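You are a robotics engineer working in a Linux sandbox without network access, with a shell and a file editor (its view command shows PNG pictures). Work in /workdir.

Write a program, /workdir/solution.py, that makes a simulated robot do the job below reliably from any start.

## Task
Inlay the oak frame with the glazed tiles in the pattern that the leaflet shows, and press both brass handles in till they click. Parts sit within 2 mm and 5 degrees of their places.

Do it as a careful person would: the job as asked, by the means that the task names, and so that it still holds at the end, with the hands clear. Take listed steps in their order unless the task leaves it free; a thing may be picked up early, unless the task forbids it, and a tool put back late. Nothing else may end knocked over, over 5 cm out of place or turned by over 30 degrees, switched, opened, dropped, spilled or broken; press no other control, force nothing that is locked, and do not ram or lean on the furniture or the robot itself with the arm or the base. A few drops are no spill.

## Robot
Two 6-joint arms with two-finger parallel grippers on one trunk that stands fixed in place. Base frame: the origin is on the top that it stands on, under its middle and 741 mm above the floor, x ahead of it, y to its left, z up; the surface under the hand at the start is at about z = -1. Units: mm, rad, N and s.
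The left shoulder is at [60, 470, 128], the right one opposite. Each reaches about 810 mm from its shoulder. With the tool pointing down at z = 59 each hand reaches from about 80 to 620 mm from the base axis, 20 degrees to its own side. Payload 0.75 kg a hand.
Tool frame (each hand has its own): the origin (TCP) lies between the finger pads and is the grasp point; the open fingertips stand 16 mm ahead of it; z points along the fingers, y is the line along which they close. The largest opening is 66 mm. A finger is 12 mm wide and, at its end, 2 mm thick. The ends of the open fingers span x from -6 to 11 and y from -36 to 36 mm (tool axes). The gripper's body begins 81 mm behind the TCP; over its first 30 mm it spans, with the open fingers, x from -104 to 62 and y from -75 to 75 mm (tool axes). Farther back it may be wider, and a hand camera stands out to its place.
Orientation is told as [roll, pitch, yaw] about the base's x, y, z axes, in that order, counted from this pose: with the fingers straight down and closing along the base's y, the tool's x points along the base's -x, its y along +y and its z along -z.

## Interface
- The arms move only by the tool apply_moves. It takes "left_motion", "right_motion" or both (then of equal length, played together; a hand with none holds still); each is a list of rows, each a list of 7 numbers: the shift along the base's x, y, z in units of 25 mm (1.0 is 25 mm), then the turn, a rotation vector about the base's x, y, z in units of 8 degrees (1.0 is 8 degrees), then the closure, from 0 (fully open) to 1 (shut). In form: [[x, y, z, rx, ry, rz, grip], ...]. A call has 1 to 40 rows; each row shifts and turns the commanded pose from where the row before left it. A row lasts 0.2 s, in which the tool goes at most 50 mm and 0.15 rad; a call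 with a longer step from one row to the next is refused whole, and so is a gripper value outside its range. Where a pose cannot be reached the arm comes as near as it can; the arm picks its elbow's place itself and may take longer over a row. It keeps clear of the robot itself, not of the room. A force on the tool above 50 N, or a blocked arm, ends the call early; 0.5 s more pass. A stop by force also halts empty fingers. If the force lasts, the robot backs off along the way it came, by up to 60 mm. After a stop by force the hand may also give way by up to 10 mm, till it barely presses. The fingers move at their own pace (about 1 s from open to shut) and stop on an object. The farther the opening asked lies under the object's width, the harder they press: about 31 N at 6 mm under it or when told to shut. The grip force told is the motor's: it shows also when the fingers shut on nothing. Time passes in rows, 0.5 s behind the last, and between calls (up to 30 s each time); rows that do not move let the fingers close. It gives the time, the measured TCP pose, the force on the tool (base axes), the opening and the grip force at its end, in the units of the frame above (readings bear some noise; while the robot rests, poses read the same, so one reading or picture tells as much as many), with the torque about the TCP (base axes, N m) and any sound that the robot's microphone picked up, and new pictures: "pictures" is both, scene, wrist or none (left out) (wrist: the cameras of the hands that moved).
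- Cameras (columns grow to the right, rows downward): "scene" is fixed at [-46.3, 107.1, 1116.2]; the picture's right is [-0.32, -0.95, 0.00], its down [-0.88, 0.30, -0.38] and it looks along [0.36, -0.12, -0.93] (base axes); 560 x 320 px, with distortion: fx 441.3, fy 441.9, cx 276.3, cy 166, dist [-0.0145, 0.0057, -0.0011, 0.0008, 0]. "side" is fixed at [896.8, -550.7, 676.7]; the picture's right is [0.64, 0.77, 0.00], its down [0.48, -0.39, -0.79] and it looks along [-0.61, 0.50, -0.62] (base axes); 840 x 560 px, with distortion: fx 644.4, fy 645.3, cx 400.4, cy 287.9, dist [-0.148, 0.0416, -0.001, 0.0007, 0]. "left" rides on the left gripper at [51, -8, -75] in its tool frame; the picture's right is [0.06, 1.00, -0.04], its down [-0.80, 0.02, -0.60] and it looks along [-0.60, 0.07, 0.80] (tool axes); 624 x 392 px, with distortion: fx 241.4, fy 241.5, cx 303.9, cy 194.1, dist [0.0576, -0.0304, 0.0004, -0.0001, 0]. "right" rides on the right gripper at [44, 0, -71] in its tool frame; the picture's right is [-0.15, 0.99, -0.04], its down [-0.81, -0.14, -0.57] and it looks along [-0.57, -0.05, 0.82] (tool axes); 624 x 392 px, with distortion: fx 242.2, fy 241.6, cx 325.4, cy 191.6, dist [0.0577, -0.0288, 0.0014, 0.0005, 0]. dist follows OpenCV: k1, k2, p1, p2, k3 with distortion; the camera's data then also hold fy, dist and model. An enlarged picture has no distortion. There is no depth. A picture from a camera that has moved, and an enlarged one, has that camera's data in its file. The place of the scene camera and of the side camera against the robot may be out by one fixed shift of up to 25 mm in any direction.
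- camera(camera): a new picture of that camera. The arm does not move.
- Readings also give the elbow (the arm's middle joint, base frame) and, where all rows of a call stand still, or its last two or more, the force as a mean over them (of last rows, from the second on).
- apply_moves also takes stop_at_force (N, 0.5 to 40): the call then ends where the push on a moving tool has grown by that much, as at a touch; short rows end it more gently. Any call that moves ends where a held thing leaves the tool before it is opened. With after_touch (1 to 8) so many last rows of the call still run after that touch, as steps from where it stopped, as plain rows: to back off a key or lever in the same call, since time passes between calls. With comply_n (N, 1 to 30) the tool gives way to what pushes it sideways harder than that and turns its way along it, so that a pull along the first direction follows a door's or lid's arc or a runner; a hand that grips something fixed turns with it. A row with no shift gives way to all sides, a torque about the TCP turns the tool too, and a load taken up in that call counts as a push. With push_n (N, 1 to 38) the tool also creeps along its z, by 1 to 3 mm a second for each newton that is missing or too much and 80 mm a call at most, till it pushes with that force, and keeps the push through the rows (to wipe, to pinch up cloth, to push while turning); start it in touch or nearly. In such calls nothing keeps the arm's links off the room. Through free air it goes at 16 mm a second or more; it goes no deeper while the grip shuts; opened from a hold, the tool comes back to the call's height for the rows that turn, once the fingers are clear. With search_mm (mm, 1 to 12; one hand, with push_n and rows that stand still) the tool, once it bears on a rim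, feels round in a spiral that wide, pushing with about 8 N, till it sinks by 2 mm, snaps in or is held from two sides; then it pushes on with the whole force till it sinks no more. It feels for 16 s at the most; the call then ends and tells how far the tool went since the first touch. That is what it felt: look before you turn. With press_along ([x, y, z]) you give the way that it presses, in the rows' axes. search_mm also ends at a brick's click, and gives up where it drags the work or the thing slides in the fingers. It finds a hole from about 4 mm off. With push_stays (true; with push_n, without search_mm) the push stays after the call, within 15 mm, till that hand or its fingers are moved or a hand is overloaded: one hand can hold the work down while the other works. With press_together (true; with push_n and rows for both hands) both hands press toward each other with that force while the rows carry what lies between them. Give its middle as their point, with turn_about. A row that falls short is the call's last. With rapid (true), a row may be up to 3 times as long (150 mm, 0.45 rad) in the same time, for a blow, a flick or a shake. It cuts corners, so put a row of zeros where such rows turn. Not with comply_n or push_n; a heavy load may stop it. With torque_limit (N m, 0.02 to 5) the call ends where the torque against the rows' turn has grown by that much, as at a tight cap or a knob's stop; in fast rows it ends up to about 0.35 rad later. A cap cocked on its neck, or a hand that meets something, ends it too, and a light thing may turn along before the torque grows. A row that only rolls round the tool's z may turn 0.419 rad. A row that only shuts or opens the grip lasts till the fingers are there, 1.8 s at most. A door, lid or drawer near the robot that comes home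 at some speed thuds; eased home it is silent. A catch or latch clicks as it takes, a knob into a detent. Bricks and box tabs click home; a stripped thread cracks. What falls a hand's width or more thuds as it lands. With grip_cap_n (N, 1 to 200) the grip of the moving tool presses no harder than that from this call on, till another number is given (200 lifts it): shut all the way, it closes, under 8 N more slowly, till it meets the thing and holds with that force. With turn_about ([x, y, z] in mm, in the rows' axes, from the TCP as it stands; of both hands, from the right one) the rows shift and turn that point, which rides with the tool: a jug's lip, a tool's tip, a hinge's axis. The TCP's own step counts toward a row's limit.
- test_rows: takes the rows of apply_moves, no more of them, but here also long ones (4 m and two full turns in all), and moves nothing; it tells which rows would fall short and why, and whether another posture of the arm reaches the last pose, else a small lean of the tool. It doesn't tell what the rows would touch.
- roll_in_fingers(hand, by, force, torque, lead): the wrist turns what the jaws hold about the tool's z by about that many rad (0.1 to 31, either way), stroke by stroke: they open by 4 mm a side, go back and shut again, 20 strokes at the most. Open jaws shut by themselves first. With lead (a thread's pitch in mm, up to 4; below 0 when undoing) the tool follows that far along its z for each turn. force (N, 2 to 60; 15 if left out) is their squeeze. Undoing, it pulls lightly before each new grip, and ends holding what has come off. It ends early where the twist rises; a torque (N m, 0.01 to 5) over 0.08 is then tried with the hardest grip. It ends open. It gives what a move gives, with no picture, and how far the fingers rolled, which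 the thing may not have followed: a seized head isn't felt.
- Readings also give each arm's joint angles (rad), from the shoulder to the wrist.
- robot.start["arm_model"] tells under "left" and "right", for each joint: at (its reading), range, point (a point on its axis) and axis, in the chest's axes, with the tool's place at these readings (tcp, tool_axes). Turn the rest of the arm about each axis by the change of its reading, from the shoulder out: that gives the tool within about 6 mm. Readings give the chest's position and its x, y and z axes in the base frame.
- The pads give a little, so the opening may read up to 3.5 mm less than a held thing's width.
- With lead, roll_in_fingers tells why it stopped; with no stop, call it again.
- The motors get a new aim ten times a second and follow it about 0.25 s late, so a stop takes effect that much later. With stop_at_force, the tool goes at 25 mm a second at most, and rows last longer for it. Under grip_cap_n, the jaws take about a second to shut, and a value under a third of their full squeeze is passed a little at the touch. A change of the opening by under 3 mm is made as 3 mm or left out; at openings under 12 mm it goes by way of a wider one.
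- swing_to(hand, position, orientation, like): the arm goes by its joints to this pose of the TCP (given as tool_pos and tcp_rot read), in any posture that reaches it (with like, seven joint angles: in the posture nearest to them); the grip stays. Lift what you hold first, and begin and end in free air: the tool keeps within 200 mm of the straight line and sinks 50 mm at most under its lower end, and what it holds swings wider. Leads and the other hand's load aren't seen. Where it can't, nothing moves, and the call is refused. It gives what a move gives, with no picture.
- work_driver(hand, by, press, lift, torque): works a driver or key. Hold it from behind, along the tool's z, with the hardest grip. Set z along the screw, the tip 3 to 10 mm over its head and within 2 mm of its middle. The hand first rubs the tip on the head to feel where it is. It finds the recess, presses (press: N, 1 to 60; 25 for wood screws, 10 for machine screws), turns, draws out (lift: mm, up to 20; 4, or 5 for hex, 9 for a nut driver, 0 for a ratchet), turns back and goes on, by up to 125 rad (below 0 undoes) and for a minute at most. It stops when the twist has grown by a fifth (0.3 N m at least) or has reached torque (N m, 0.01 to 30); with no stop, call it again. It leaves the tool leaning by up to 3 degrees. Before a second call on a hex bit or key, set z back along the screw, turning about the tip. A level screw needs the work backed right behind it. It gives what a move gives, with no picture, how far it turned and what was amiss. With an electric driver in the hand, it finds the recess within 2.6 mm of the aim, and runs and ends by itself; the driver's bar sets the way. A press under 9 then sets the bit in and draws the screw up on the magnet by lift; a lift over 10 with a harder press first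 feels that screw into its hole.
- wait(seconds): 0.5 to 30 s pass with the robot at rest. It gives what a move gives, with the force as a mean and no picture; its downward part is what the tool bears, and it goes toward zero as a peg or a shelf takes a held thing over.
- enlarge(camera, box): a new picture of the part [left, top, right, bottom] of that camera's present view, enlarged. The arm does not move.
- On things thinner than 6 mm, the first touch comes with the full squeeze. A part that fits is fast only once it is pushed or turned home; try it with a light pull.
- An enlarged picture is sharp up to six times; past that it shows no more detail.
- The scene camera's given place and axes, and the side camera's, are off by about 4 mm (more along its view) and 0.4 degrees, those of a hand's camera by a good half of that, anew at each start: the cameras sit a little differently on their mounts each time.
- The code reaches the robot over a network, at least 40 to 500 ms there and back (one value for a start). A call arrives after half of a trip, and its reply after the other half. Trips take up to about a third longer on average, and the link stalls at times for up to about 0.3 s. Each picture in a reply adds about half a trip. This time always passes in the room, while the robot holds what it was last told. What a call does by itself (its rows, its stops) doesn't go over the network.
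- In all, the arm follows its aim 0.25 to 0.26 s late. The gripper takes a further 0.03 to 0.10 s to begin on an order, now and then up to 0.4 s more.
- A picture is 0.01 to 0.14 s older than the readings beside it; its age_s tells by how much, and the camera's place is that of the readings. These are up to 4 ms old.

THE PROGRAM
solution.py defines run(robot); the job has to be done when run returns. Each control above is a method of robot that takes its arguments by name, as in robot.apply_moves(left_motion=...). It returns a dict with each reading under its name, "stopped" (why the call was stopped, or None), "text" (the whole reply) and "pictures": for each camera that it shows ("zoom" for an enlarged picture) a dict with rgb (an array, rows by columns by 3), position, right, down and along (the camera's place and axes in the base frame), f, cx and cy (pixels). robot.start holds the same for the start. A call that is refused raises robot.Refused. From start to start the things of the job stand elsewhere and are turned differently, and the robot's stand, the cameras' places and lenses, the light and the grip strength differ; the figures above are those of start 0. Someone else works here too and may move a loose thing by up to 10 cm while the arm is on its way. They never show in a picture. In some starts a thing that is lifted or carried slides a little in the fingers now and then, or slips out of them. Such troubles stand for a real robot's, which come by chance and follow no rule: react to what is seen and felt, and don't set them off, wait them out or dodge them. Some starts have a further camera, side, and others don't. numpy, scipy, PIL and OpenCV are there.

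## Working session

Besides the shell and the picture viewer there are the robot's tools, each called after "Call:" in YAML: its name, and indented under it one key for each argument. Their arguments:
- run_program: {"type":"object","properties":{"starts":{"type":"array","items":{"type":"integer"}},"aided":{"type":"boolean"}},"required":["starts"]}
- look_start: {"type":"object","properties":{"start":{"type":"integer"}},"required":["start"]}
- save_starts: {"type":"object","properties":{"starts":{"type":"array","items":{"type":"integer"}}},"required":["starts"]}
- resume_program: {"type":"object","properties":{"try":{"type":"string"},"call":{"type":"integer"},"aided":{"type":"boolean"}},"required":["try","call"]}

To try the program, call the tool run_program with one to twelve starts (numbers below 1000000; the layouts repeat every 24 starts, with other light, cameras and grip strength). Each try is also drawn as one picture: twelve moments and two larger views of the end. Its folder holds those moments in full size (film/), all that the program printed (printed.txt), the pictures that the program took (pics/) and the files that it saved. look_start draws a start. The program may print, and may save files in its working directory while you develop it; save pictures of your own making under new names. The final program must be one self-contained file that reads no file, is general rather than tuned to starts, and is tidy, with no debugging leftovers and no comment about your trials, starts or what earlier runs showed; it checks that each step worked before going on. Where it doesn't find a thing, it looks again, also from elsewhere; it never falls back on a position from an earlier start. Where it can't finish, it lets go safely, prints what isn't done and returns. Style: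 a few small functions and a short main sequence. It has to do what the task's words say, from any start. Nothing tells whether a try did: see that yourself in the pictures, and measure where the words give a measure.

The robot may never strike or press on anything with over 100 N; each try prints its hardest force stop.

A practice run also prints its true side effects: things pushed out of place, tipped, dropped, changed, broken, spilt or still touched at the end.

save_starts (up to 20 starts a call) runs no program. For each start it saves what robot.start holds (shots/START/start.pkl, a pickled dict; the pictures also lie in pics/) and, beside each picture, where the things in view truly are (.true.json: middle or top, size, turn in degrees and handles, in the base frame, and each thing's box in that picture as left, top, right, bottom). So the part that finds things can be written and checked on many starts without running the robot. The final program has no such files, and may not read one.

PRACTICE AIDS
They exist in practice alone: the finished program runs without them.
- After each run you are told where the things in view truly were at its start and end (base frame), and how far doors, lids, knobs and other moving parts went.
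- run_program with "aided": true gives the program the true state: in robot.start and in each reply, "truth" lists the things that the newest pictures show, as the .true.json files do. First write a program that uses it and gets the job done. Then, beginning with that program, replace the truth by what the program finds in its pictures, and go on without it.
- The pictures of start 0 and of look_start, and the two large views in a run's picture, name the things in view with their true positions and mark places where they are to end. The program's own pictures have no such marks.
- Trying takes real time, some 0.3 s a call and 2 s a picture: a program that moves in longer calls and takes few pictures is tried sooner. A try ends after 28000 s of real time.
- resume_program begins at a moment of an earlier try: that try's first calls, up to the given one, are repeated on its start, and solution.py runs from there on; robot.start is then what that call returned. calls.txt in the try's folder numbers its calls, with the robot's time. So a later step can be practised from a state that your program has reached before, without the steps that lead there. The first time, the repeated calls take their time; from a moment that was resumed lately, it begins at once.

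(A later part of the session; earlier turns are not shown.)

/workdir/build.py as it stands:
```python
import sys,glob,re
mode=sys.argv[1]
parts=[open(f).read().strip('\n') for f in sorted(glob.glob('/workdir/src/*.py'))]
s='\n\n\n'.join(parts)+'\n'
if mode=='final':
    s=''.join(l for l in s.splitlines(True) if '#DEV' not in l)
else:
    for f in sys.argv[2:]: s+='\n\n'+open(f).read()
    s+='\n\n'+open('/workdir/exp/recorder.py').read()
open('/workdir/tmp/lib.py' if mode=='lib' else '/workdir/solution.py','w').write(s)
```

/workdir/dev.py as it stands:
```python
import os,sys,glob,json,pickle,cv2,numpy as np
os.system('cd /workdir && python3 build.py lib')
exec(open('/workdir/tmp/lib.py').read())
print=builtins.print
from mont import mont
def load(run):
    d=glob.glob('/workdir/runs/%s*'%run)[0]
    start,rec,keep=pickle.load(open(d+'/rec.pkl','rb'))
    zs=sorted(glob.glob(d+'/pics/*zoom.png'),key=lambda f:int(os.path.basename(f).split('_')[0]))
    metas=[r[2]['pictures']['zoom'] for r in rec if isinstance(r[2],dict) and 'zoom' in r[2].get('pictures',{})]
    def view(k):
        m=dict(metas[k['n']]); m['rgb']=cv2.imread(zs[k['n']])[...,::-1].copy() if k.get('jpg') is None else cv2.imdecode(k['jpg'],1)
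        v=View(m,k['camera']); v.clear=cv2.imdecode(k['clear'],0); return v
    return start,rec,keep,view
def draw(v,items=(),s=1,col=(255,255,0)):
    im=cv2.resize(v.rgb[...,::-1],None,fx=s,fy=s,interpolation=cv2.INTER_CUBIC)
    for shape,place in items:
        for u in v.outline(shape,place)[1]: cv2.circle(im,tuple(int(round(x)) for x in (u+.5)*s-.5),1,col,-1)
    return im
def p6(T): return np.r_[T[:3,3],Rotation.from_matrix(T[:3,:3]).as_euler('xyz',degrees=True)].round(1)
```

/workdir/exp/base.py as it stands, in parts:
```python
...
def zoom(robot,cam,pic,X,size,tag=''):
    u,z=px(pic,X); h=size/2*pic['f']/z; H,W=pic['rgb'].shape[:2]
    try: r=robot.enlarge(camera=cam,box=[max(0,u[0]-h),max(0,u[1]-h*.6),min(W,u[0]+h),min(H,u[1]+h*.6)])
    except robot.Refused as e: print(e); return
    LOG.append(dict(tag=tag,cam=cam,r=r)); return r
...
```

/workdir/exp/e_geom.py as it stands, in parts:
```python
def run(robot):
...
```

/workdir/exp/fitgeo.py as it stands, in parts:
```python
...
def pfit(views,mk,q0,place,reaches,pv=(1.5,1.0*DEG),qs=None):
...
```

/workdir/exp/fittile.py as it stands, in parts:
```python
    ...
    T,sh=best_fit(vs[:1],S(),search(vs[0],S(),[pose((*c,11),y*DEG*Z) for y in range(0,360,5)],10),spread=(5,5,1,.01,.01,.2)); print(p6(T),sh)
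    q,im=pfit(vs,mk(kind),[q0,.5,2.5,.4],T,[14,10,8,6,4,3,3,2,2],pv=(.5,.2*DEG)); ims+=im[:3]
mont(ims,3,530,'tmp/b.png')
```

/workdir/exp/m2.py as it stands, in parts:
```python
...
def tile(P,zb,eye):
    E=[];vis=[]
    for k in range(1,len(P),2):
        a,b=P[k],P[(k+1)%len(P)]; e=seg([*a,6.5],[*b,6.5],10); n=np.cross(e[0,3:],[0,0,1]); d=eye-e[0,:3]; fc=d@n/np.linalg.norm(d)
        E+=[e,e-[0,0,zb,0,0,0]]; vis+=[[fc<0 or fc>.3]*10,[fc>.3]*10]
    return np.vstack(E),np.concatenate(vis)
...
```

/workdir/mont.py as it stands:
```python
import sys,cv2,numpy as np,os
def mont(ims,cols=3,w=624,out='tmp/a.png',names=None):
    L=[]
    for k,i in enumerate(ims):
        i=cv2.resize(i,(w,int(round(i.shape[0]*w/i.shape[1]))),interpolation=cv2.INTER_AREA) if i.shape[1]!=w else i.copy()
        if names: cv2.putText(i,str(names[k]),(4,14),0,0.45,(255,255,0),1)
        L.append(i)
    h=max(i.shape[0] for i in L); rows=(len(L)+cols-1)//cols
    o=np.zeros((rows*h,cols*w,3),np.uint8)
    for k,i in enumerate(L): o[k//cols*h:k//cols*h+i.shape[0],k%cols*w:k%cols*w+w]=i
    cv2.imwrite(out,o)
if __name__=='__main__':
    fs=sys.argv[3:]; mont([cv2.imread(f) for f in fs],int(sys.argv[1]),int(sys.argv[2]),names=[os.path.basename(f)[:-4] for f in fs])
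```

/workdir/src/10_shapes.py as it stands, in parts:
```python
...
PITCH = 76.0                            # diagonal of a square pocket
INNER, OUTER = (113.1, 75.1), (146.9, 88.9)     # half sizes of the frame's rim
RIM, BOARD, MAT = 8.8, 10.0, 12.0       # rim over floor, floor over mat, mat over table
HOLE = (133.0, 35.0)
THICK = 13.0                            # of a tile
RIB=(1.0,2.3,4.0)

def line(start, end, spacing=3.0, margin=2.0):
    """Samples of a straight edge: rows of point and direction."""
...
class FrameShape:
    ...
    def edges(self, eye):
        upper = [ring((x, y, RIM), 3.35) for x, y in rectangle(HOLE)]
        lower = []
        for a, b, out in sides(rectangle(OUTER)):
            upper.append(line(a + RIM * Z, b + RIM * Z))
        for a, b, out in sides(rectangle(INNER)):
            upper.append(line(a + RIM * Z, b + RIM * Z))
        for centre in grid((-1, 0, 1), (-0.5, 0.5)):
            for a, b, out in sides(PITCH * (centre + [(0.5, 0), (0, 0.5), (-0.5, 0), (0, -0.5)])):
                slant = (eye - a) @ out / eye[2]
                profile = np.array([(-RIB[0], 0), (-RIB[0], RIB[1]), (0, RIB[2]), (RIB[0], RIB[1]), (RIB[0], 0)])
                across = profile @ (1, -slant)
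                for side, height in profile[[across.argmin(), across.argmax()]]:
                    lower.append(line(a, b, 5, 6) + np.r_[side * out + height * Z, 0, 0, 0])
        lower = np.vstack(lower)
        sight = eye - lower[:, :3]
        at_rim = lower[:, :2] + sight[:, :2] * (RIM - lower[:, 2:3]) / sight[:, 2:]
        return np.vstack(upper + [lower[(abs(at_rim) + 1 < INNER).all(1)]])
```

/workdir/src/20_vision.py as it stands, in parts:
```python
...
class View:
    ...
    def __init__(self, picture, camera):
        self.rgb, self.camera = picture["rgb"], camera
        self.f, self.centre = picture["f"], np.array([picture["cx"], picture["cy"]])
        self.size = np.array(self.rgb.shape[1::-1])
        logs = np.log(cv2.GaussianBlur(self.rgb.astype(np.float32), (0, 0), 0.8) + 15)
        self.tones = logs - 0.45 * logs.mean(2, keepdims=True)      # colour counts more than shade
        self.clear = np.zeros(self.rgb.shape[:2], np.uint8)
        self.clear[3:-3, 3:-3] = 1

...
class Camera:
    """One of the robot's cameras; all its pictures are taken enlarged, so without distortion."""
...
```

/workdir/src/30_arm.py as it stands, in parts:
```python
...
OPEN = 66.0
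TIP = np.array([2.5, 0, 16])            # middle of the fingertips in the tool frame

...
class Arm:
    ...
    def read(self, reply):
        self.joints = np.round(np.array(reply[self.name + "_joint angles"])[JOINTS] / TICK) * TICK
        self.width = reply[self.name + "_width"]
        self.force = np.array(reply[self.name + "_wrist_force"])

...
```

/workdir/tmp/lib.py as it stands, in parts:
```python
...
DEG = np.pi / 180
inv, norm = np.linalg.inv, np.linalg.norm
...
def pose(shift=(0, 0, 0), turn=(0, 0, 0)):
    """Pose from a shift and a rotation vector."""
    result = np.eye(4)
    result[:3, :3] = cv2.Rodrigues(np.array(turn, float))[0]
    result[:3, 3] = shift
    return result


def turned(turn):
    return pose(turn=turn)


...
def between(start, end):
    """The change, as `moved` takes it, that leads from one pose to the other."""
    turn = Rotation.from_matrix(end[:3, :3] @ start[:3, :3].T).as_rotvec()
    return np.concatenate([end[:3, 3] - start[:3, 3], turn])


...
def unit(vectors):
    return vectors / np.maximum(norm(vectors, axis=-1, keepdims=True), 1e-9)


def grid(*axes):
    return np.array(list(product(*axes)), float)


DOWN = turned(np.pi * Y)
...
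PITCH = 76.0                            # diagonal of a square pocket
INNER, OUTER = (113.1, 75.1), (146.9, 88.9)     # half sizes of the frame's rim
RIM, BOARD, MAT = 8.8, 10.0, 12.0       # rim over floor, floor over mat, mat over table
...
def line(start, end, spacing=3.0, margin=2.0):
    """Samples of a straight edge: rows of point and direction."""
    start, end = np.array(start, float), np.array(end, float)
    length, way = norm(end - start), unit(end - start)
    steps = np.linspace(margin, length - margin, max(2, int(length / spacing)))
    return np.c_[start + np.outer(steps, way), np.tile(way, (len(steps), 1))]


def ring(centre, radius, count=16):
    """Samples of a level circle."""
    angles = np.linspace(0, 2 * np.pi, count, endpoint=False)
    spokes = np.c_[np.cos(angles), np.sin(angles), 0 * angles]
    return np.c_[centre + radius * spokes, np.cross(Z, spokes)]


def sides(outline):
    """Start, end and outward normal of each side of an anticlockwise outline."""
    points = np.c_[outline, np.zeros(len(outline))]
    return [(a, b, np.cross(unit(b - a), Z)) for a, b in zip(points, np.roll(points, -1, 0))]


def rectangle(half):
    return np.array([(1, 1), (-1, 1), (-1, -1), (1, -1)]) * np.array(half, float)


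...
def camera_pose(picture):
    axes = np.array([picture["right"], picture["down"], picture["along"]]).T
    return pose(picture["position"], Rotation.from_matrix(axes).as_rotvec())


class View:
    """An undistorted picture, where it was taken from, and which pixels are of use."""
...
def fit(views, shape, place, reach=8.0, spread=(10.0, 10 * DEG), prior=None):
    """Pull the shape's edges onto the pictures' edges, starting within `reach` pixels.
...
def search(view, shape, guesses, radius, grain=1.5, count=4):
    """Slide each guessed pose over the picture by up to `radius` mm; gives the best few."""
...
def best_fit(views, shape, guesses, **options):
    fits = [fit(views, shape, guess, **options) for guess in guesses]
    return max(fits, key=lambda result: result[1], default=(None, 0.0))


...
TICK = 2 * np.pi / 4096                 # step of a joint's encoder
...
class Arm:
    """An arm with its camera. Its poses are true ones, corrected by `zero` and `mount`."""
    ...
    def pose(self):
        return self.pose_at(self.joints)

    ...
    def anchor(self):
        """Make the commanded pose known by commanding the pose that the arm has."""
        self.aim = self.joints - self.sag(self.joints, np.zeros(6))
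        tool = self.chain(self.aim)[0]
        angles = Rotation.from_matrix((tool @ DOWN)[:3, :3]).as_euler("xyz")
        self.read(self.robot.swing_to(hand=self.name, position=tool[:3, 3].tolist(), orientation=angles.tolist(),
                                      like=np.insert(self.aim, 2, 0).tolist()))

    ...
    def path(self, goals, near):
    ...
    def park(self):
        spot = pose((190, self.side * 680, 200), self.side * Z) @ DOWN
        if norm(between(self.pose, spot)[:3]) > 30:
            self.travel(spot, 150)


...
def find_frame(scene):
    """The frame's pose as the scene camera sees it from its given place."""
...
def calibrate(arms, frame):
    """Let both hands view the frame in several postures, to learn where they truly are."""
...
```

```bash
cd /workdir && cat > tmp/t.py <<'E'
import sys; sys.path.insert(0,"/workdir")
from dev import *
s,rec,K,view=load('011')
F=[view(k) for k in K if k['tag']=='finger']; T=[view(k) for k in K if k['tag']=='tip']
for a,b in zip(F,T):
    u=np.stack(np.meshgrid(np.arange(b.size[0]),np.arange(b.size[1])),-1); m=((u-b.centre)/b.f*a.f+a.centre).astype(np.float32)
    A=cv2.cvtColor(cv2.remap(a.rgb,m,None,cv2.INTER_CUBIC),cv2.COLOR_RGB2GRAY); B=cv2.GaussianBlur(cv2.cvtColor(b.rgb,cv2.COLOR_RGB2GRAY),(0,0),.5*b.f/a.f)
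    W=np.eye(2,3,dtype=np.float32); cc,W=cv2.findTransformECC(B,A,W,cv2.MOTION_AFFINE); c=b.size/2
    print(round(b.f/a.f,2),round(cc,4),((W[:,:2]@c+W[:,2]-c)*a.f/b.f).round(2),((W[:,:2]-np.eye(2))*100).ravel())
# whole picture vs. 1x zoom through the scene camera
w=rec[4][2]['pictures']['scene']; print({k:v for k,v in w.items() if k!='rgb'})
for n in ('011','012'):
    j=json.load(open('runs/011_start0/pics/%s_zoom.json'%n)); B=cv2.imread('runs/011_start0/pics/%s_zoom.png'%n,0); print(j,B.shape)
    m1,m2=cv2.initUndistortRectifyMap(np.array([[w['f'],0,w['cx']],[0,w['fy'],w['cy']],[0,0,1]]),np.array(w['dist']),None,np.array([[j['f'],0,j['cx']],[0,j['f'],j['cy']],[0,0,1]]),B.shape[::-1],cv2.CV_32FC1)
    A=cv2.cvtColor(cv2.remap(w['rgb'],m1,m2,cv2.INTER_CUBIC),cv2.COLOR_RGB2GRAY); B=cv2.GaussianBlur(B,(0,0),.5*j['f']/w['f'])
    W=np.eye(2,3,dtype=np.float32); cc,W=cv2.findTransformECC(B,A,W,cv2.MOTION_AFFINE); c=np.array(B.shape[::-1])/2
    print(round(cc,4),((W[:,:2]@c+W[:,2]-c)*w['f']/j['f']).round(2),((W[:,:2]-np.eye(2))*100).ravel())
E
python3 tmp/t.py
```

```text
2.89 0.9955 [-0.2  -0.26] [ 0.14 -0.05  0.09 -0.24]
3.46 0.9957 [-0.23 -0.29] [ 0.21 -0.13  0.09 -0.13]
4.63 0.996 [-0.23 -0.28] [ 0.39 -0.31 -0.06  0.32]
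5.8 0.9945 [-0.28 -0.35] [ 0.21 -0.17 -0.04  0.07]
5.88 0.994 [-0.31 -0.37] [ 0.09 -0.21 -0.2  -0.18]
4.63 0.9945 [-0.24 -0.29] [ 0.35 -0.28 -0.06  0.17]
2.89 0.9959 [-0.19 -0.27] [ 0.14 -0.09  0.11 -0.2 ]
{'position': array([ -46.3,  107.1, 1116.2]), 'right': array([-0.32, -0.95,  0.  ]), 'down': array([-0.88,  0.3 , -0.38]), 'along': array([ 0.36, -0.12, -0.93]), 'f': 441.3, 'cx': 276.3, 'cy': 166.0, 'fy': 441.9, 'dist': array([-0.01,  0.01, -0.  ,  0.  ,  0.  ]), 'model': 'radial', 'age_s': 0.02}
{'position': [-46.3, 107.1, 1116.2], 'right': [-0.3201, -0.9474, 0.0], 'down': [-0.8767, 0.2962, -0.3791], 'along': [0.3592, -0.1213, -0.9253], 'f': 710.8, 'cx': 286.3, 'cy': 111.0, 'age_s': 0.019} (318, 560)
0.8492 [-0.31 -0.11] [-0.06 -0.03 -0.01  0.11]
{'position': [-46.3, 107.1, 1116.2], 'right': [-0.3201, -0.9474, 0.0], 'down': [-0.8767, 0.2962, -0.3791], 'along': [0.3592, -0.1213, -0.9253], 'f': 1388.1, 'cx': 350.4, 'cy': 62.8, 'age_s': 0.047} (318, 560)
0.9762 [-0.36 -0.33] [-0.12 -0.15  0.09  0.04]
```

```bash
cd /workdir && sed -i 's/np.array(\[picture\["cx"\], picture\["cy"\]\])$/np.array([picture["cx"], picture["cy"]]) - 0.5/' src/20_vision.py && cat >> dev.py <<'E'
class Replay:
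    class Refused(Exception): pass
    def __init__(s,run):
        d=glob.glob('/workdir/runs/%s*'%run)[0]; s.start,s.rec,s.keep=pickle.load(open(d+'/rec.pkl','rb')); s.i=0
        s.zs=sorted(glob.glob(d+'/pics/*zoom.png'),key=lambda f:int(os.path.basename(f).split('_')[0]))
    def __getattr__(s,name):
        def call(**kw):
            while s.rec[s.i][0]!=name: s.i+=1
            r=s.rec[s.i][2]; s.i+=1
            if 'zoom' in r.get('pictures',{}): z=r['pictures']['zoom']; z['rgb']=cv2.imread(s.zs[z['n']])[...,::-1].copy()
            return r
        return call
E
cat > tmp/t.py <<'E'
import sys; sys.path.insert(0,"/workdir"); sys.path.insert(0,"/workdir/exp")
import dev
from fitgeo import *
s,rec,K,view=load('011')
def fr(q,eye):
    hw,wall,ridge,ix,iy,ox,oy,rim,hx,hr=q
    up=[ring((x,y,rim),hr) for x,y in rectangle((hx,35))]
    def ln(a,b,n,m): t=np.linspace(m,1-m,n)[:,None]; return np.c_[a+(b-a)*t,np.tile(unit(b-a),(n,1))]
    for h in((ix,iy),(ox,oy)):
        for a,b,o in sides(rectangle(h)): up.append(ln(a+rim*Z,b+rim*Z,50,.01))
    lo=[]
    for centre in grid((-1, 0, 1), (-0.5, 0.5)):
        for a, b, out in sides(PITCH * (centre + [(0.5, 0), (0, 0.5), (-0.5, 0), (0, -0.5)])):
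            slant = (eye - a) @ out / eye[2]
            profile = np.array([(-hw, 0), (-hw, wall), (0, ridge), (hw, wall), (hw, 0)]); across = profile @ (1, -slant)
            for side, height in profile[[across.argmin(), across.argmax()]]: lo.append(ln(a,b,10,.11)+np.r_[side * out + height * Z, 0, 0, 0])
    lo=np.vstack(lo); up=np.vstack(up); sight = eye - lo[:, :3]; at = lo[:, :2] + sight[:, :2] * (RIM - lo[:, 2:3]) / sight[:, 2:]
    return np.vstack([up,lo]),np.r_[np.ones(len(up),bool),(abs(at)+1<INNER).all(1)]
robot=Replay('011'); arms=[Arm(robot,'left'),Arm(robot,'right')]; scene=Camera(robot,'scene')
for a in arms: a.anchor(); a.park()
seen=find_frame(scene); VS=[]; sf=dev.sight_frame
def spy(v,f):
    r=sf(v,f); import copy; w=copy.copy(v); w.camera=K[0]['frame']@inv(r); VS.append(w); return r
dev.sight_frame=spy; dev.print=lambda *a:print(*a) if 'rms' in a[0] and len(VS)==16 else 0
m0=[a.mount for a in arms]
frame=calibrate(arms,seen)
for a,m in zip(arms,m0): print(a.zero/DEG,between(m,a.mount)*[1,1,1,57,57,57])
vs=[view(k) for k in K if k['tag']=='rib']
q,ims=pfit(vs+VS[::2],fr,[1,2.3,4,113.1,75.1,146.9,88.9,8.8,133,3.35],K[0]['frame'],[8,5,3,2,2],pv=(1.5,.4*DEG))
E
python3 tmp/t.py
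```

```text
   rms [0.93 1.   0.73 0.74 1.26 0.7 ] [-5.46 -7.85  9.07  0.01]
[-0.95 -0.26  0.05  2.21  0.06 -1.26] [-2.48  0.32  0.65 -0.25 -0.06  0.01]
[ 0.59 -0.47  0.64 -1.17 -1.76  4.24] [-2.29 -1.94  3.15 -0.09 -0.13  0.05]
n 6032 med 0.154 q [  0.9    2.19   3.44 112.95  75.13 146.94  88.75   8.33 133.06   3.35]
[319.3  37.7  22.1  -0.1  -0.   88.3]
[[ 0.82  0.94 -0.27 -0.1  -0.15 -0.01]
 [ 1.16  0.04 -0.2   0.01  0.02 -0.04]
 [ 0.58  0.35  0.57  0.06 -0.02  0.06]
 [-0.21  0.22  0.36  0.03  0.01  0.03]
 [-1.94  0.73  0.74  0.1   0.06  0.21]
 [ 0.54  0.39 -0.14  0.01 -0.14 -0.03]
 [-0.07 -0.01  0.33  0.05 -0.01 -0.02]
 [-0.09 -0.25 -0.22  0.01  0.01 -0.03]
 [-0.17 -0.29 -0.15 -0.04  0.02 -0.01]
 [-0.07 -0.02 -0.07 -0.01  0.06 -0.  ]
 [-0.12 -0.22 -0.1  -0.04  0.01 -0.01]
 [-0.11 -0.45 -0.18 -0.03  0.02 -0.03]
 [-0.13 -0.43 -0.22 -0.05  0.03 -0.05]
 [-0.07 -0.59 -0.22 -0.01  0.09 -0.02]
 [-0.11 -0.43 -0.21  0.01 -0.01 -0.06]]
```

```bash
cd /workdir && cat > exp/fitfinger.py <<'E'
import sys; sys.path.insert(0,"/workdir"); sys.path.insert(0,"/workdir/exp")
import dev
from fitgeo import *
s,rec,K,view=load('011')
ks=[k for k in K if k['tag']=='tip'][:4]; vs=[]
for i,k in enumerate(ks):
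    v=view(k); v.camera=inv(k['tool'])@v.camera; v.clear[3:-3,3:-3]=1; vs.append(v)
v=vs[0]
for u,y in(((108,121),-33),((118,178),-33),((535,134),33),((520,190),33),((52,385),-33),((578,385),33)):
    d=v.camera[:3,:3]@np.r_[(u-v.centre)/v.f,1]; e=v.camera[:3,3]; print(e+d*(y-e[1])/d[1])
def tri(u1,u2):
    d=[v.camera[:3,:3]@np.r_[(np.array(u)-v.centre)/v.f,1] for u in(u1,u2)]; t=np.linalg.lstsq(np.c_[-d[0],d[1]],(0,66,0),rcond=None)[0]; print(v.camera[:3,3]+t[0]*d[0],v.camera[:3,3]+t[1]*d[1])
tri((108,121),(535,134)); tri((118,178),(520,190))
print([k['width'] for k in ks])
mont([cv2.convertScaleAbs(draw(v),alpha=2.5) for v in vs]+[cv2.convertScaleAbs(draw(view(k)),alpha=2.5) for k in K if k['tag']=='finger'][:5:4],2,780)
E
python3 exp/fitfinger.py
```

```text
[  7.91 -33.    16.92]
[ -2.17 -33.    17.3 ]
[ 9.5  33.   13.64]
[-0.36 33.   13.49]
[ -8.16 -33.   -22.64]
[-10.22  33.   -20.47]
[  8.8  -32.42  14.92] [ 8.91 33.58 14.97]
[ -0.95 -32.35  15.09] [-1.18 33.64 14.96]
[66.1, 49.9, 29.9, 9.9]
```

View /workdir/tmp/a.png

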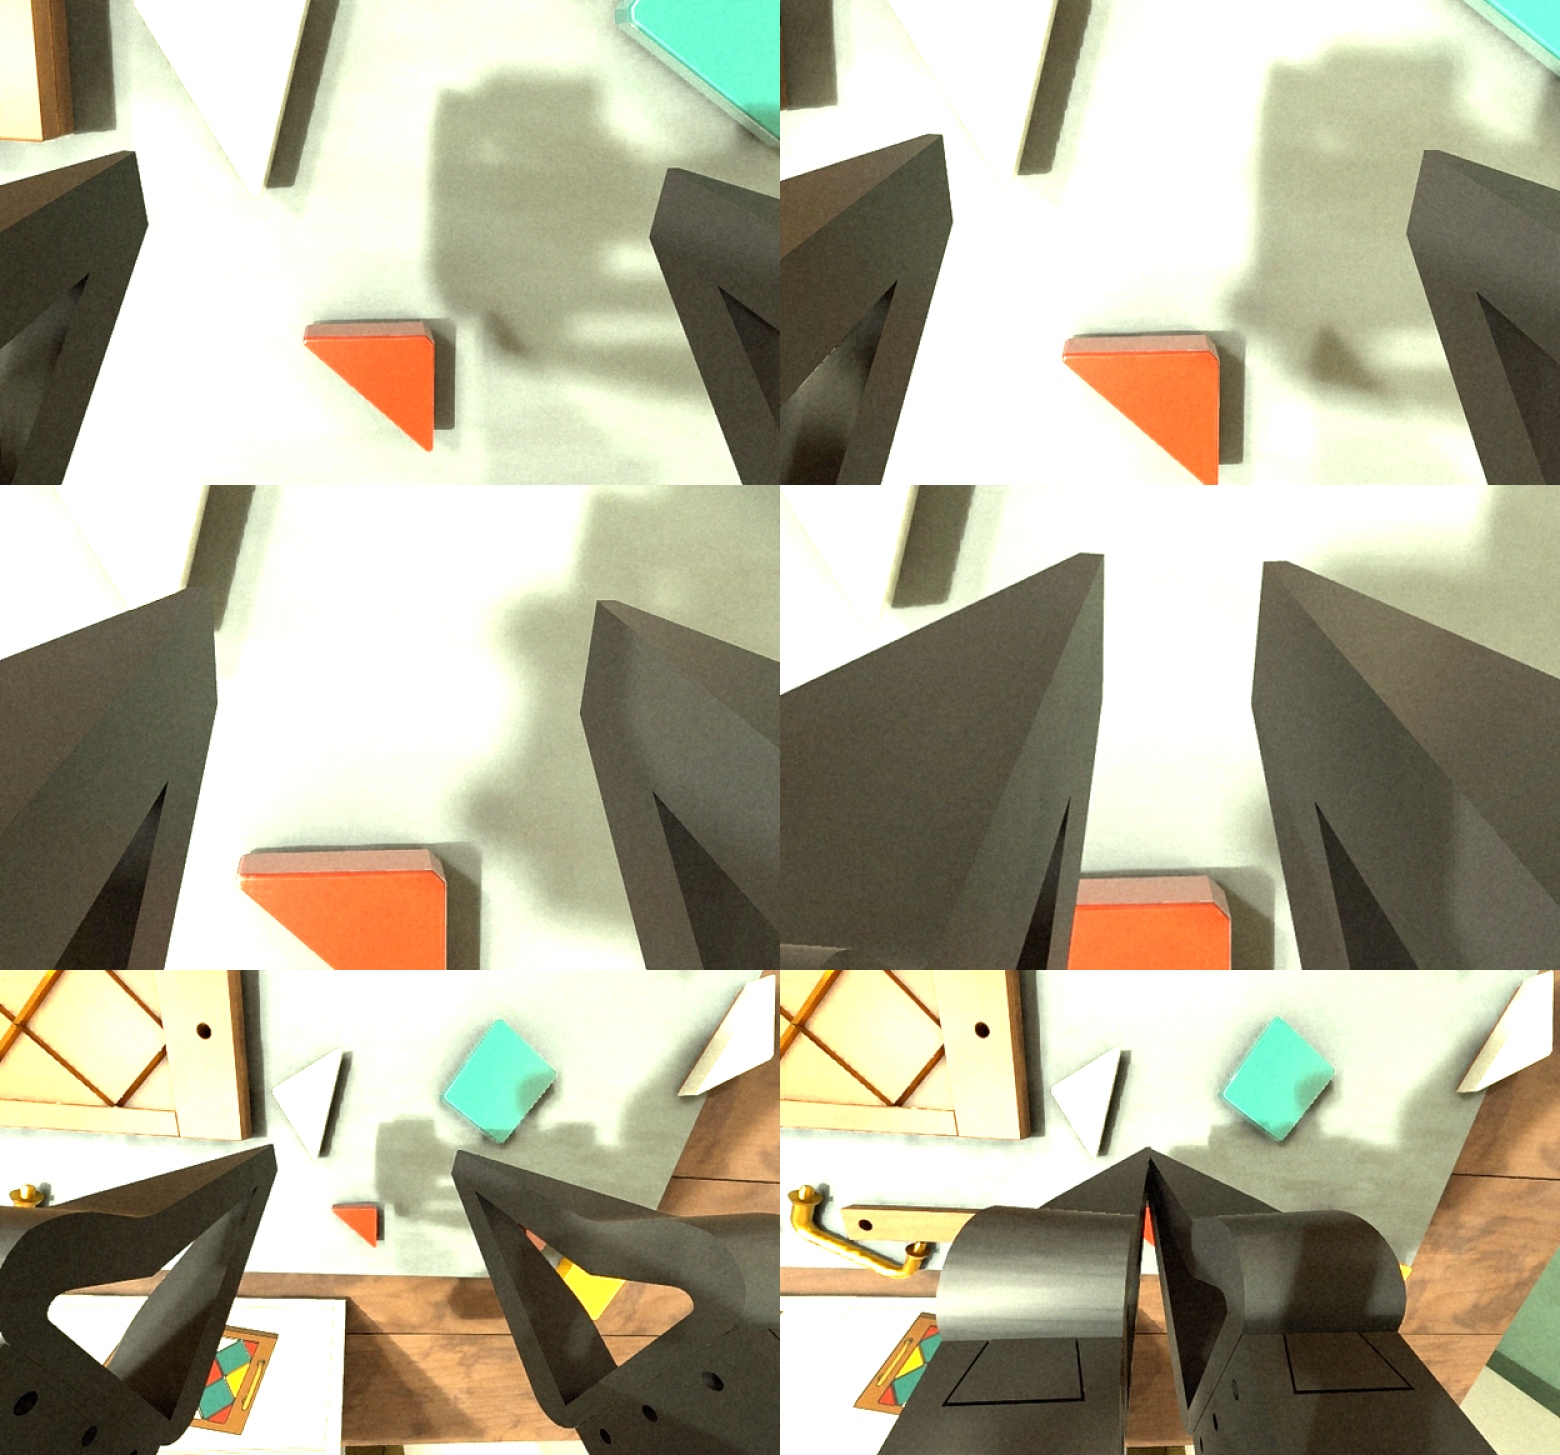

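```bash
cd /workdir && cat >> dev.py <<'E'
def undist(w,camera,s=1.5):
    H,W=w['rgb'].shape[:2]
    m1,m2=cv2.initUndistortRectifyMap(np.array([[w['f'],0,w['cx']-.5],[0,w['fy'],w['cy']-.5],[0,0,1]]),np.array(w['dist']),None,np.array([[w['f']*s,0,w['cx']*s-.5],[0,w['f']*s,w['cy']*s-.5],[0,0,1]]),(int(W*s),int(H*s)),cv2.CV_32FC1)
    return View(dict(rgb=cv2.remap(w['rgb'],m1,m2,cv2.INTER_CUBIC),f=w['f']*s,cx=w['cx']*s,cy=w['cy']*s),camera)
def toolpose(r,h): return pose(r[h+'_tool_pos'],Rotation.from_euler('xyz',r[h+'_tcp_rot']).as_rotvec())@DOWN
E
cat > tmp/t.py <<'E'
import sys; sys.path.insert(0,"/workdir")
from dev import *
class Fingers:
    def __init__(s,w): s.w=w
    def edges(s,eye):
        E=[]
        for g in(-1,1):
            y=g*s.w/2
            E+=[line((5,y,0),(-5,y,0),1,1.5),line((-5,y,0),(-5-.225*40,y,-40),2,2)]
            E+=[line((5,y+g*1.3,0),(5+.2*25,y+g*(1.3+KY*25),-25),2,2)]
        return np.vstack(E)
s,rec,K,view=load('011')
k=[k for k in K if k['tag']=='finger'][0]; v=view(k); v.camera=inv(k['tool'])@v.camera; v.clear[3:-3,3:-3]=1
for KY in(.35,.4,.45,.5,.55,.6):
    p,sh=fit([v],Fingers(66),pose((3.9,.6,15)),4,(5,.001)); print(KY,p6(p),sh)
KY=.45; A=[]; ims=[]
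for f in sorted(glob.glob('shots/*/start.pkl')):
    st=pickle.load(open(f,'rb'))
    for h in('left','right'):
        v=undist(st['pictures'][h],inv(toolpose(st,h))@camera_pose(st['pictures'][h])); S=Fingers(st[h+'_width'])
        p,sh=best_fit([v],S,search(v,S,[pose((4,0,15+d)) for d in(-4,0,4)],8,.6),spread=(10,.001))
        A.append([*p[:3,3],sh])
        if len(ims)<4: ims.append(draw(v,[(S,p)]))
A=np.array(A); B=A[A[:,3]>.6]; print(len(A),len(B),B.mean(0),B.std(0),np.median(B,0)); print(A[:12]); mont(ims,2,780)
E
python3 tmp/t.py
```

```text
0.35 [ 4.5  0.5 14.6  0.  -0.  -0. ] 0.7790697674418605
0.4 [ 4.3  0.6 14.4  0.  -0.  -0. ] 0.7790697674418605
0.45 [ 4.2  0.6 14.2  0.  -0.  -0. ] 0.7674418604651163
0.5 [ 4.1  0.7 14.   0.   0.  -0. ] 0.6363636363636364
0.55 [ 4.   0.7 13.9  0.   0.  -0. ] 0.6022727272727273
0.6 [ 3.9  0.7 13.8  0.   0.  -0. ] 0.5454545454545454
72 65 [ 4.1   0.56 14.43  0.69] [2.14 1.51 2.46 0.05] [ 4.03  0.37 14.15  0.69]
[[ 6.97 -0.18 14.66  0.64]
 [ 6.17  1.82 12.02  0.72]
 [ 6.38  0.44 13.79  0.7 ]
 [ 3.01  0.8  13.17  0.66]
 [ 3.55  0.28 12.58  0.73]
 [ 2.3  -0.36 20.56  0.76]
 [ 5.65  1.89 14.21  0.59]
 [ 5.    1.37 12.75  0.69]
 [ 6.59  5.67  9.02  0.63]
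 [ 7.01  0.18  9.86  0.69]
 [ 4.26  3.54 14.98  0.67]
 [ 6.59 -0.13 14.73  0.8 ]]
```

```bash
cd /workdir && sed -i 's/\[q0,.5,2.5,.4\],T,\[14,10,8,6,4,3,3,2,2\],pv=(.5,.2\*DEG))/[q0,.5,2.5,.2],T,[20,14,10,8,6,4,3,3,2,2],pv=(1.5,.2*DEG),qs=[1,.2,.4,.15])/; s/ims+=im\[:3\]/ims+=im/; s/mont(ims,3,530/mont(ims,4,400/' exp/fittile.py && python3 exp/fittile.py | tail -16
```

```text
[261.6 275.9  11.5   0.2  -0.1  14.8] 0.74
n 512 med 0.209 q [50.03  0.51  2.22  0.15]
[262.  275.2  11.3   0.3  -0.7  14.8]
[[-0.33  0.64 -0.2   0.01 -0.03  0.01]
 [ 1.07 -0.35  0.49  0.02  0.01 -0.  ]
 [-0.55  0.02 -0.07 -0.   -0.   -0.01]
 [ 0.81 -0.6   0.61 -0.01 -0.02  0.  ]
 [-1.    0.28 -0.82 -0.01  0.04 -0.  ]]
[478.9 392.   10.5  -0.    1.3  17.5] 0.8625
n 355 med 0.287 q [32.16  0.4   2.23  0.14]
[478.6 392.5  12.3   0.5  -1.   17.8]
[[ 0.15 -0.74 -0.31  0.01 -0.02 -0.01]
 [ 1.21  0.3   1.36 -0.   -0.   -0.  ]
 [-0.13 -1.13 -0.76 -0.01  0.01  0.04]
 [-1.14  2.04  0.48 -0.02  0.01 -0.  ]
 [-0.09 -0.47 -0.77  0.01  0.02 -0.02]]
```

View /workdir/tmp/b.png

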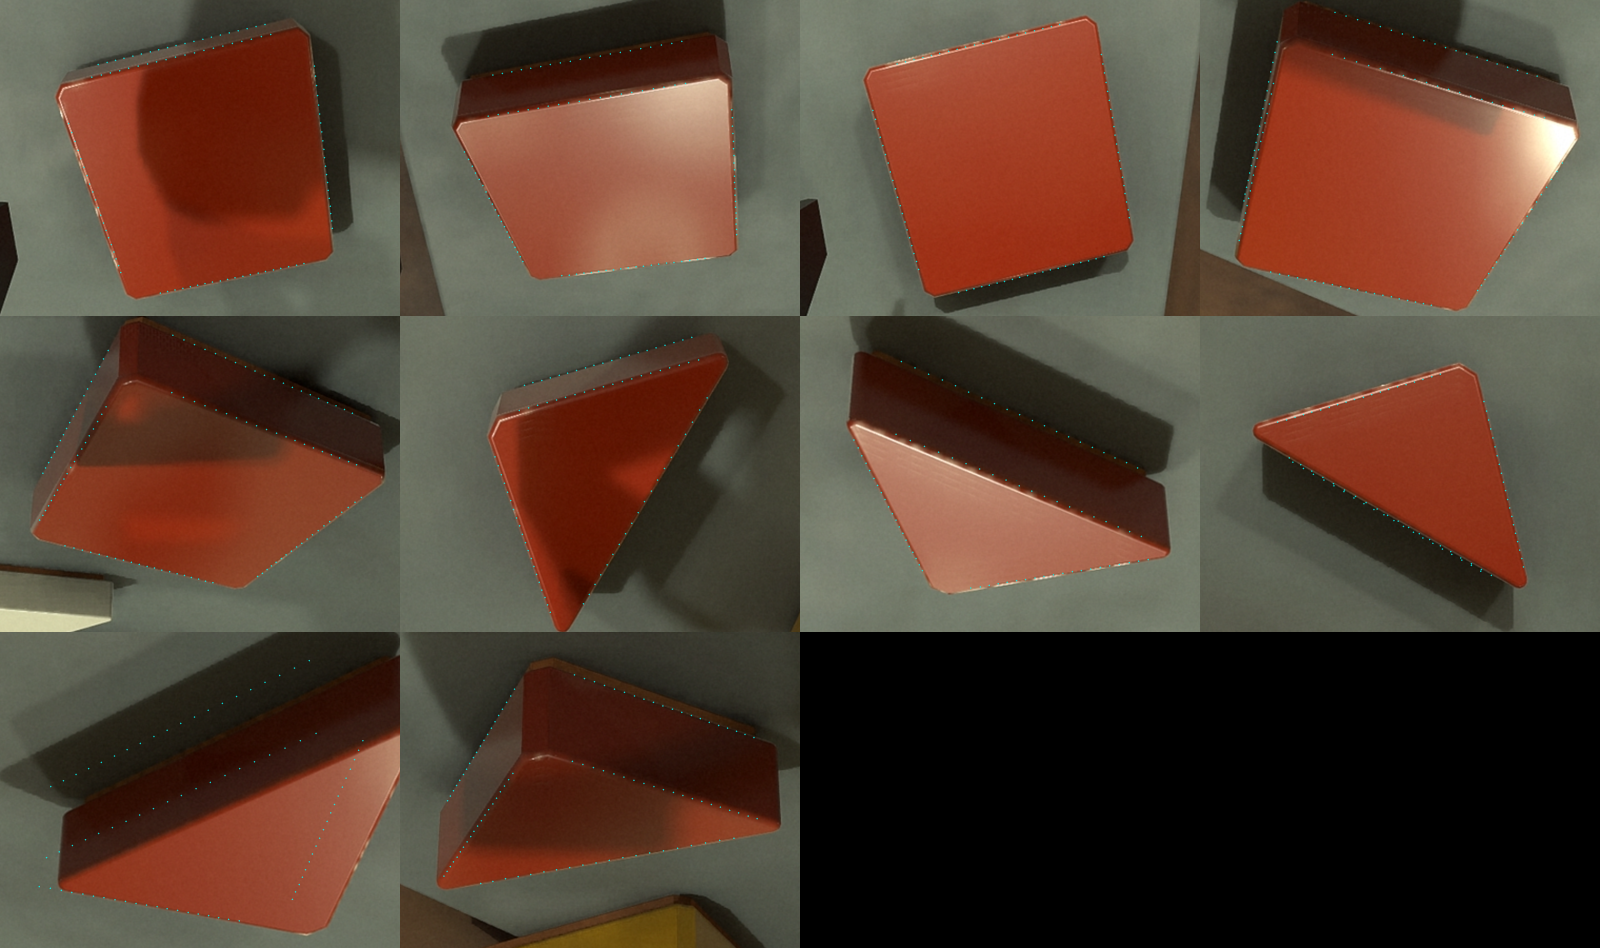

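```bash
cd /workdir && python3 - <<'E'
import re
s=open('src/10_shapes.py').read()
s=s.replace('''RIM, BOARD, MAT = 8.8, 10.0, 12.0 ''','''RIM, BOARD, MAT = 8.4, 10.6, 12.0 ''').replace('''RIB=(1.0,2.3,4.0)

''','''RIB = np.array([(-0.9, 0), (-0.9, 2.2), (0, 3.5), (0.9, 2.2), (0.9, 0)])     # cross section


''')
s=s.replace('''                profile = np.array([(-RIB[0], 0), (-RIB[0], RIB[1]), (0, RIB[2]), (RIB[0], RIB[1]), (RIB[0], 0)])
                across = profile @ (1, -slant)
                for side, height in profile[''','''                across = RIB @ (1, -slant)
                for side, height in RIB[''').replace('(113.1, 75.1), (146.9, 88.9)','(113.0, 75.1), (146.9, 88.9)')
s+='''

class TileShape:
    """A tile; its origin is on its underside, midway between the places where it is gripped.

    A triangle has its long side along x and its right angle toward +y.
    """

    def __init__(self, name, width, turns):
        self.name, self.width = name, width
        self.twins = [turned(2 * np.pi * turn / turns * Z) for turn in range(turns)]
        tall = width + 1.2              # a triangle's height with its cut corner
        triangle = np.array([(tall, 0), (0, tall), (-tall, 0)]) - (0, width / 2)
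        self.sides = sides(rectangle((width / 2, width / 2)) if turns == 4 else triangle)
        self.corners = np.array([end + height * Z for a, b, _ in self.sides for height in (0, THICK)
                                 for end in (a + 1.5 * unit(b - a), b + 1.5 * unit(a - b))])
        self.rims = [[line(a + height * Z, b + height * Z, width / 20, 2.5) for height in (THICK - 0.4, 2.2)]
                     for a, b, _ in self.sides]

    def edges(self, eye):
        result = []
        facing = [(eye - a) @ out > 0 for a, _, out in self.sides]
        for index, (top, bottom) in enumerate(self.rims):
            result += [top] * int(facing[index] or eye[2] > THICK) + [bottom] * int(facing[index] or eye[2] < 0)
            if facing[index] != facing[index - 1]:
                corner = self.sides[index][0] - unit(self.sides[index][0])
                count = int(9 * norm(unit(eye - corner)[:2]))
                result.append(np.c_[corner + np.outer(np.linspace(4, 11, count), Z), np.tile(Z, (count, 1))])
        return np.vstack(result)


SQUARE = TileShape("square", 50.0, 4)
LARGE = TileShape("large triangle", 32.4, 1)
SMALL = TileShape("small triangle", 21.4, 1)
'''
open('src/10_shapes.py','w').write(s)
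s=open('src/30_arm.py').read()
s=s.replace('np.array([2.5, 0, 16])   ','np.array([3.9, 0.4, 15])  ')
open('src/30_arm.py','w').write(s)
E
cat > tmp/t.py <<'E'
import sys; sys.path.insert(0,"/workdir")
from dev import *
s,rec,K,view=load('011')
zi=[i for i,r in enumerate(rec) if r[0]=='enlarge']
for tag,S in(('square',SQUARE),('small',SMALL),('large',LARGE)):
  for k in K:
    if k['tag']==tag:
        v=view(k); c=k['X']
        T,sh=best_fit([v],S,search(v,S,[pose((c[0],c[1],11),y*DEG*Z) for y in range(0,360//len(S.twins),5)],18),spread=(5,5,5,.01,.01,.2))
        r=rec[zi[k['n']]-1]; r2=rec[zi[k['n']]][2]
        print(tag,p6(T),round(sh,2),r[2]['left_joint angles'],len(r[1]['left_motion']),r2['pictures']['zoom']['age_s'],(inv(toolpose(r[2],'left'))@camera_pose(r2['pictures']['zoom']))[:3,3])
E
python3 tmp/t.py
```

```text
square [261.7 275.2  11.5   0.   -0.2  14.9] 0.97 [0.787, -0.112, 0.0, 2.239, -0.04, 1.018, 0.789] 1 0.032 [ 51.68  -6.3  -75.61]
square [262.9 274.   10.9  -0.4  -0.6  15.4] 0.79 [0.426, -0.253, 0.0, 2.484, 0.52, 0.815, -1.511] 1 0.037 [ 51.85  -6.32 -75.43]
square [261.4 275.1  11.2  -0.1  -0.1  14.8] 0.98 [0.51, -0.241, 0.0, 2.435, 0.379, 0.833, 1.815] 1 0.046 [ 51.87  -6.49 -75.68]
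square [262.4 274.4  11.2   0.1   0.4  14.9] 0.83 [0.515, 0.037, 0.0, 2.133, 0.281, 1.197, -2.257] 1 0.018 [ 51.62  -6.61 -75.46]
square [260.7 275.2  10.7   0.1  -0.1  14.9] 0.79 [1.274, 0.063, 0.0, 2.239, -0.644, 1.176, 2.313] 1 0.014 [ 51.87  -6.49 -75.51]
small [474.2 382.8  12.1  -0.4   0.6 152.8] 0.97 [0.206, 0.323, 0.0, 1.663, -0.037, 1.161, 0.209] 1 0.016 [ 51.46  -6.43 -75.56]
small [475.  381.3  11.6  -0.3  -0.7 151.9] 0.72 [-0.049, 0.337, 0.0, 1.726, 0.436, 1.157, -1.829] 1 0.028 [ 51.78  -6.1  -75.56]
small [473.6 382.1   9.4  -0.1   0.  153.1] 1.0 [0.002, 0.318, 0.0, 1.726, 0.346, 1.129, 1.407] 1 0.025 [ 51.87  -6.05 -75.93]
small [474.  380.4  12.4  -0.3   0.  152.4] 0.95 [0.093, 0.56, 0.0, 1.33, 0.155, 1.545, -2.557] 1 0.033 [ 51.74  -6.42 -75.77]
small [473.5 382.7  11.8  -0.8  -0.3 153.4] 0.76 [0.532, 0.202, 0.0, 2.049, -0.866, 0.834, 1.796] 1 0.037 [ 51.85  -6.43 -75.77]
large [ 328.   275.2    3.     0.1   -0.1 -150.4] 0.23 [0.635, 0.089, 0.0, 2.0, -0.038, 1.066, 0.637] 1 0.022 [ 51.99  -6.74 -75.75]
large [345.1 262.2  28.1   0.1  -0.1  26.5] 0.15 [0.333, -0.012, 0.0, 2.225, 0.515, 0.873, -1.585] 1 0.037 [ 51.45  -6.67 -75.6 ]
large [360.1 263.4   6.4  -0.   -0.  -14.4] 0.18 [0.407, -0.01, 0.0, 2.183, 0.37, 0.88, 1.737] 1 0.046 [ 52.06  -6.25 -75.48]
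large [323.6 284.   20.1   0.    0.  150. ] 0.16 [0.431, 0.234, 0.0, 1.852, 0.248, 1.281, -2.295] 1 0.019 [ 51.97  -6.26 -75.58]
large [332.8 290.8  25.4  -0.1   0.1 103. ] 0.43 [1.061, 0.162, 0.0, 2.103, -0.724, 1.11, 2.152] 1 0.036 [ 51.82  -6.76 -75.56]
```

```bash
cd /workdir && grep -n settle runs/011_start0/printed.txt | cut -c1-90 | awk '$5>3' ; cat > tmp/t.py <<'E'
import sys; sys.path.insert(0,"/workdir")
from dev import *
import dev
robot=Replay('011')
f0=Arm.send
def send(s,aims,**o):
    j=s.joints; r=f0(s,aims,**o)
    if len(aims)==1 and (88<robot.i<104 or 110<robot.i<123 or 138<robot.i<151): print(robot.i,'want',((s.want-j)/TICK).round(1),'aim',((aims[0]-j)/TICK).round(1),'got',((s.joints-j)/TICK).round().astype(int))
    return r
Arm.send=send; f1=Arm.follow
def follow(s,p,free=True): s.want=p[-1]; return f1(s,p,free)
Arm.follow=follow
dev.print=lambda *a:0
exec(open('exp/e_geom.py').read(),dev.__dict__)
K=robot.keep
c0=dev.calibrate
def cal(arms,f):
    c0(arms,f)
    for a in arms: a.zero,a.mount=K[0]['arms'][a.name]
    return K[0]['frame']
dev.calibrate=cal
try: dev.run(robot)
except IndexError: pass
E
python3 tmp/t.py
```

```text
52:[83] large settle False 10 [-0.61  1.1  -0.03 -0.67  0.04 -0.16]
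53:[89] large settle True 4 [-0.15 -0.05 -0.08 -0.23  0.11 -0.06]
54:[101] large settle False 10 [ 0.66 -0.09  0.36 -0.16  0.18 -0.16]
58:[126] small settle False 10 [0.58 1.24 0.87 0.01 0.12 0.17]
60:[137] rib settle True 5 [-0.14  0.73  0.35 -0.03 -0.02 -0.1 ]
61:[149] rib settle False 10 [-0.54 -0.45  0.71 -0.23  0.18 -0.35]
62:[156] rib settle True 5 [ 0.36  0.14  0.83  0.11 -0.03 -0.  ]
65:[171] rib settle True 4 [ 0.28 -0.03  0.33 -0.48  0.01  0.27]
76:[212] handle settle True 4 [ 0.53  0.14 -0.77 -0.11 -0.15  0.29]
89 want [ 0.   0.   0.  -1.8  2.3 -1.3] aim [ -0.4 -12.9  -3.5  -3.1   6.7  -6.3] got [ 0  0  0 -2  2  0]
92 want [ 0.   0.   0.  -8.1  4.1  0. ] aim [ -0.4 -11.7  -3.4 -10.5   8.5  -1.3] got [ 0 -1  1 -8  5  3]
93 want [ 0.   0.   0.   0.  -2.3 -2.8] aim [ -0.4 -11.7  -3.4   0.5  -2.6  -7.9] got [ 0  0  0  2 -4 -5]
94 want [ 0.   0.   0.  -2.5  1.7  2.2] aim [ -0.4 -11.7  -3.4  -4.9   6.1   4.7] got [ 0  0  0 -2 -1  5]
95 want [ 0.   0.   0.   0.   2.7 -2.8] aim [ -0.4 -11.7  -3.4   0.5   7.1  -7.9] got [ 2  0  0 -1  1  3]
96 want [ 0.   0.   0.  -1.7  3.6 -3.2] aim [ -0.4 -11.7  -3.4  -4.1   8.   -8.3] got [ 0  0  0  0  0 -3]
97 want [ 0.   0.   0.  -1.7  3.6  0. ] aim [ -0.4 -11.7  -3.4  -4.1   8.   -1.3] got [ 0  0  0 -3  2  3]
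98 want [ 0.   0.   0.   1.3  1.6 -3.2] aim [ -0.4 -11.7  -3.4   4.7   6.   -8.3] got [ 0  0  0  6  0 -4]
99 want [ 0.   0.   0.  -4.7  1.6  0.8] aim [ -0.4 -11.7  -3.4  -7.1   6.    3.3] got [ 0  0  0 -2  2  1]
100 want [ 0.   0.   0.  -2.7  0.   0. ] aim [ -0.4 -11.7  -3.4  -5.1   2.   -1.3] got [0 0 0 0 0 0]
101 want [ 0.   0.   0.  -2.7  0.   0. ] aim [ -0.4 -11.7  -3.4  -5.1   2.   -1.3] got [0 0 0 0 0 0]
112 want [ 0.   0.   0.  -1.8 -1.1  5.1] aim [ -0.6 -13.9  -4.4  -4.   -0.9   8.1] got [ 0  0  0  0 -5  0]
113 want [ 0.   0.   0.  -1.8  3.9  5.1] aim [ -0.6 -13.9  -4.4  -4.    8.3   8.1] got [ 0  0  1 -5  2  6]
114 want [ 0.   0.   0.   4.   0.  -1.6] aim [ -0.6 -13.9  -4.4   7.9   2.3  -6.6] got [ 0  0  0  5  0 -2]
117 want [-1.9  1.2 -3.7  2.   2.9  0. ] aim [ -4.9  -4.8 -13.9   5.9   7.9  -1. ] got [ 0  0 -1  3  1 -1]
118 want [ 0.   0.   0.  -4.7 -1.7  2.4] aim [ -0.8 -16.3  -4.8  -6.5  -1.5   5.4] got [-2  0  0 -6 -3  3]
119 want [ 0.   0.   0.   5.5  1.7 -2.6] aim [ -0.8 -16.3  -4.8   9.4   6.7  -7.5] got [ 2  0  1  5 -1 -5]
120 want [-1.9  1.2 -3.7  0.   5.9  2.8] aim [ -4.9  -4.8 -13.9   1.1  10.9   5.9] got [0 0 0 0 2 2]
121 want [-1.9  1.2 -3.7  0.   3.9  0.8] aim [ -4.9  -4.8 -13.9   1.1   8.9   3.9] got [0 0 0 0 0 0]
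122 want [-1.9  1.2 -3.7  0.   3.9  0.8] aim [ -4.9  -4.8 -13.9   1.1   8.9   3.9] got [0 0 0 0 0 0]
140 want [-3.4 -3.1  2.1  0.   0.   0. ] aim [ -7.1 -27.1   1.8   1.2   2.1  -1.8] got [-1  0  0  2  0  0]
141 want [-2.4 -3.1  2.1 -1.6  0.   0. ] aim [ -6.1 -27.1   1.8  -2.9   2.1  -1.8] got [-2 -2  2  0  0  0]
142 want [ 0.   0.   0.  -2.5  0.   1. ] aim [ -1.7 -15.3  -4.5  -3.9   2.1   3. ] got [ 0  0  0 -5  0  9]
143 want [ 0.   0.   0.   2.5  0.  -8. ] aim [ -1.7 -15.3  -4.5   6.4   2.1 -13.6] got [ 0  0  0  0  0 -3]
144 want [ 0.   0.   0.   2.5  0.  -5. ] aim [ -1.7 -15.3  -4.5   6.4   2.1 -10.6] got [0 0 0 0 0 0]
145 want [ 0.   0.   0.   2.5  0.  -5. ] aim [ -1.7 -15.3  -4.5   6.4   2.1 -10.6] got [0 0 0 0 0 0]
146 want [ 0.   0.   0.   2.5  0.  -5. ] aim [ -1.7 -15.3  -4.5   6.4   2.1 -10.6] got [0 0 0 0 0 0]
147 want [ 0.   0.   0.   2.5  0.  -5. ] aim [ -1.7 -15.3  -4.5   6.4   2.1 -10.6] got [0 0 0 0 0 0]
148 want [ 0.   0.   0.   2.5  0.  -5. ] aim [ -1.7 -15.3  -4.5   6.4   2.1 -10.6] got [0 0 0 0 0 0]
149 want [ 0.   0.   0.   2.5  0.  -5. ] aim [ -1.7 -15.3  -4.5   6.4   2.1 -10.6] got [0 0 0 0 0 0]
```

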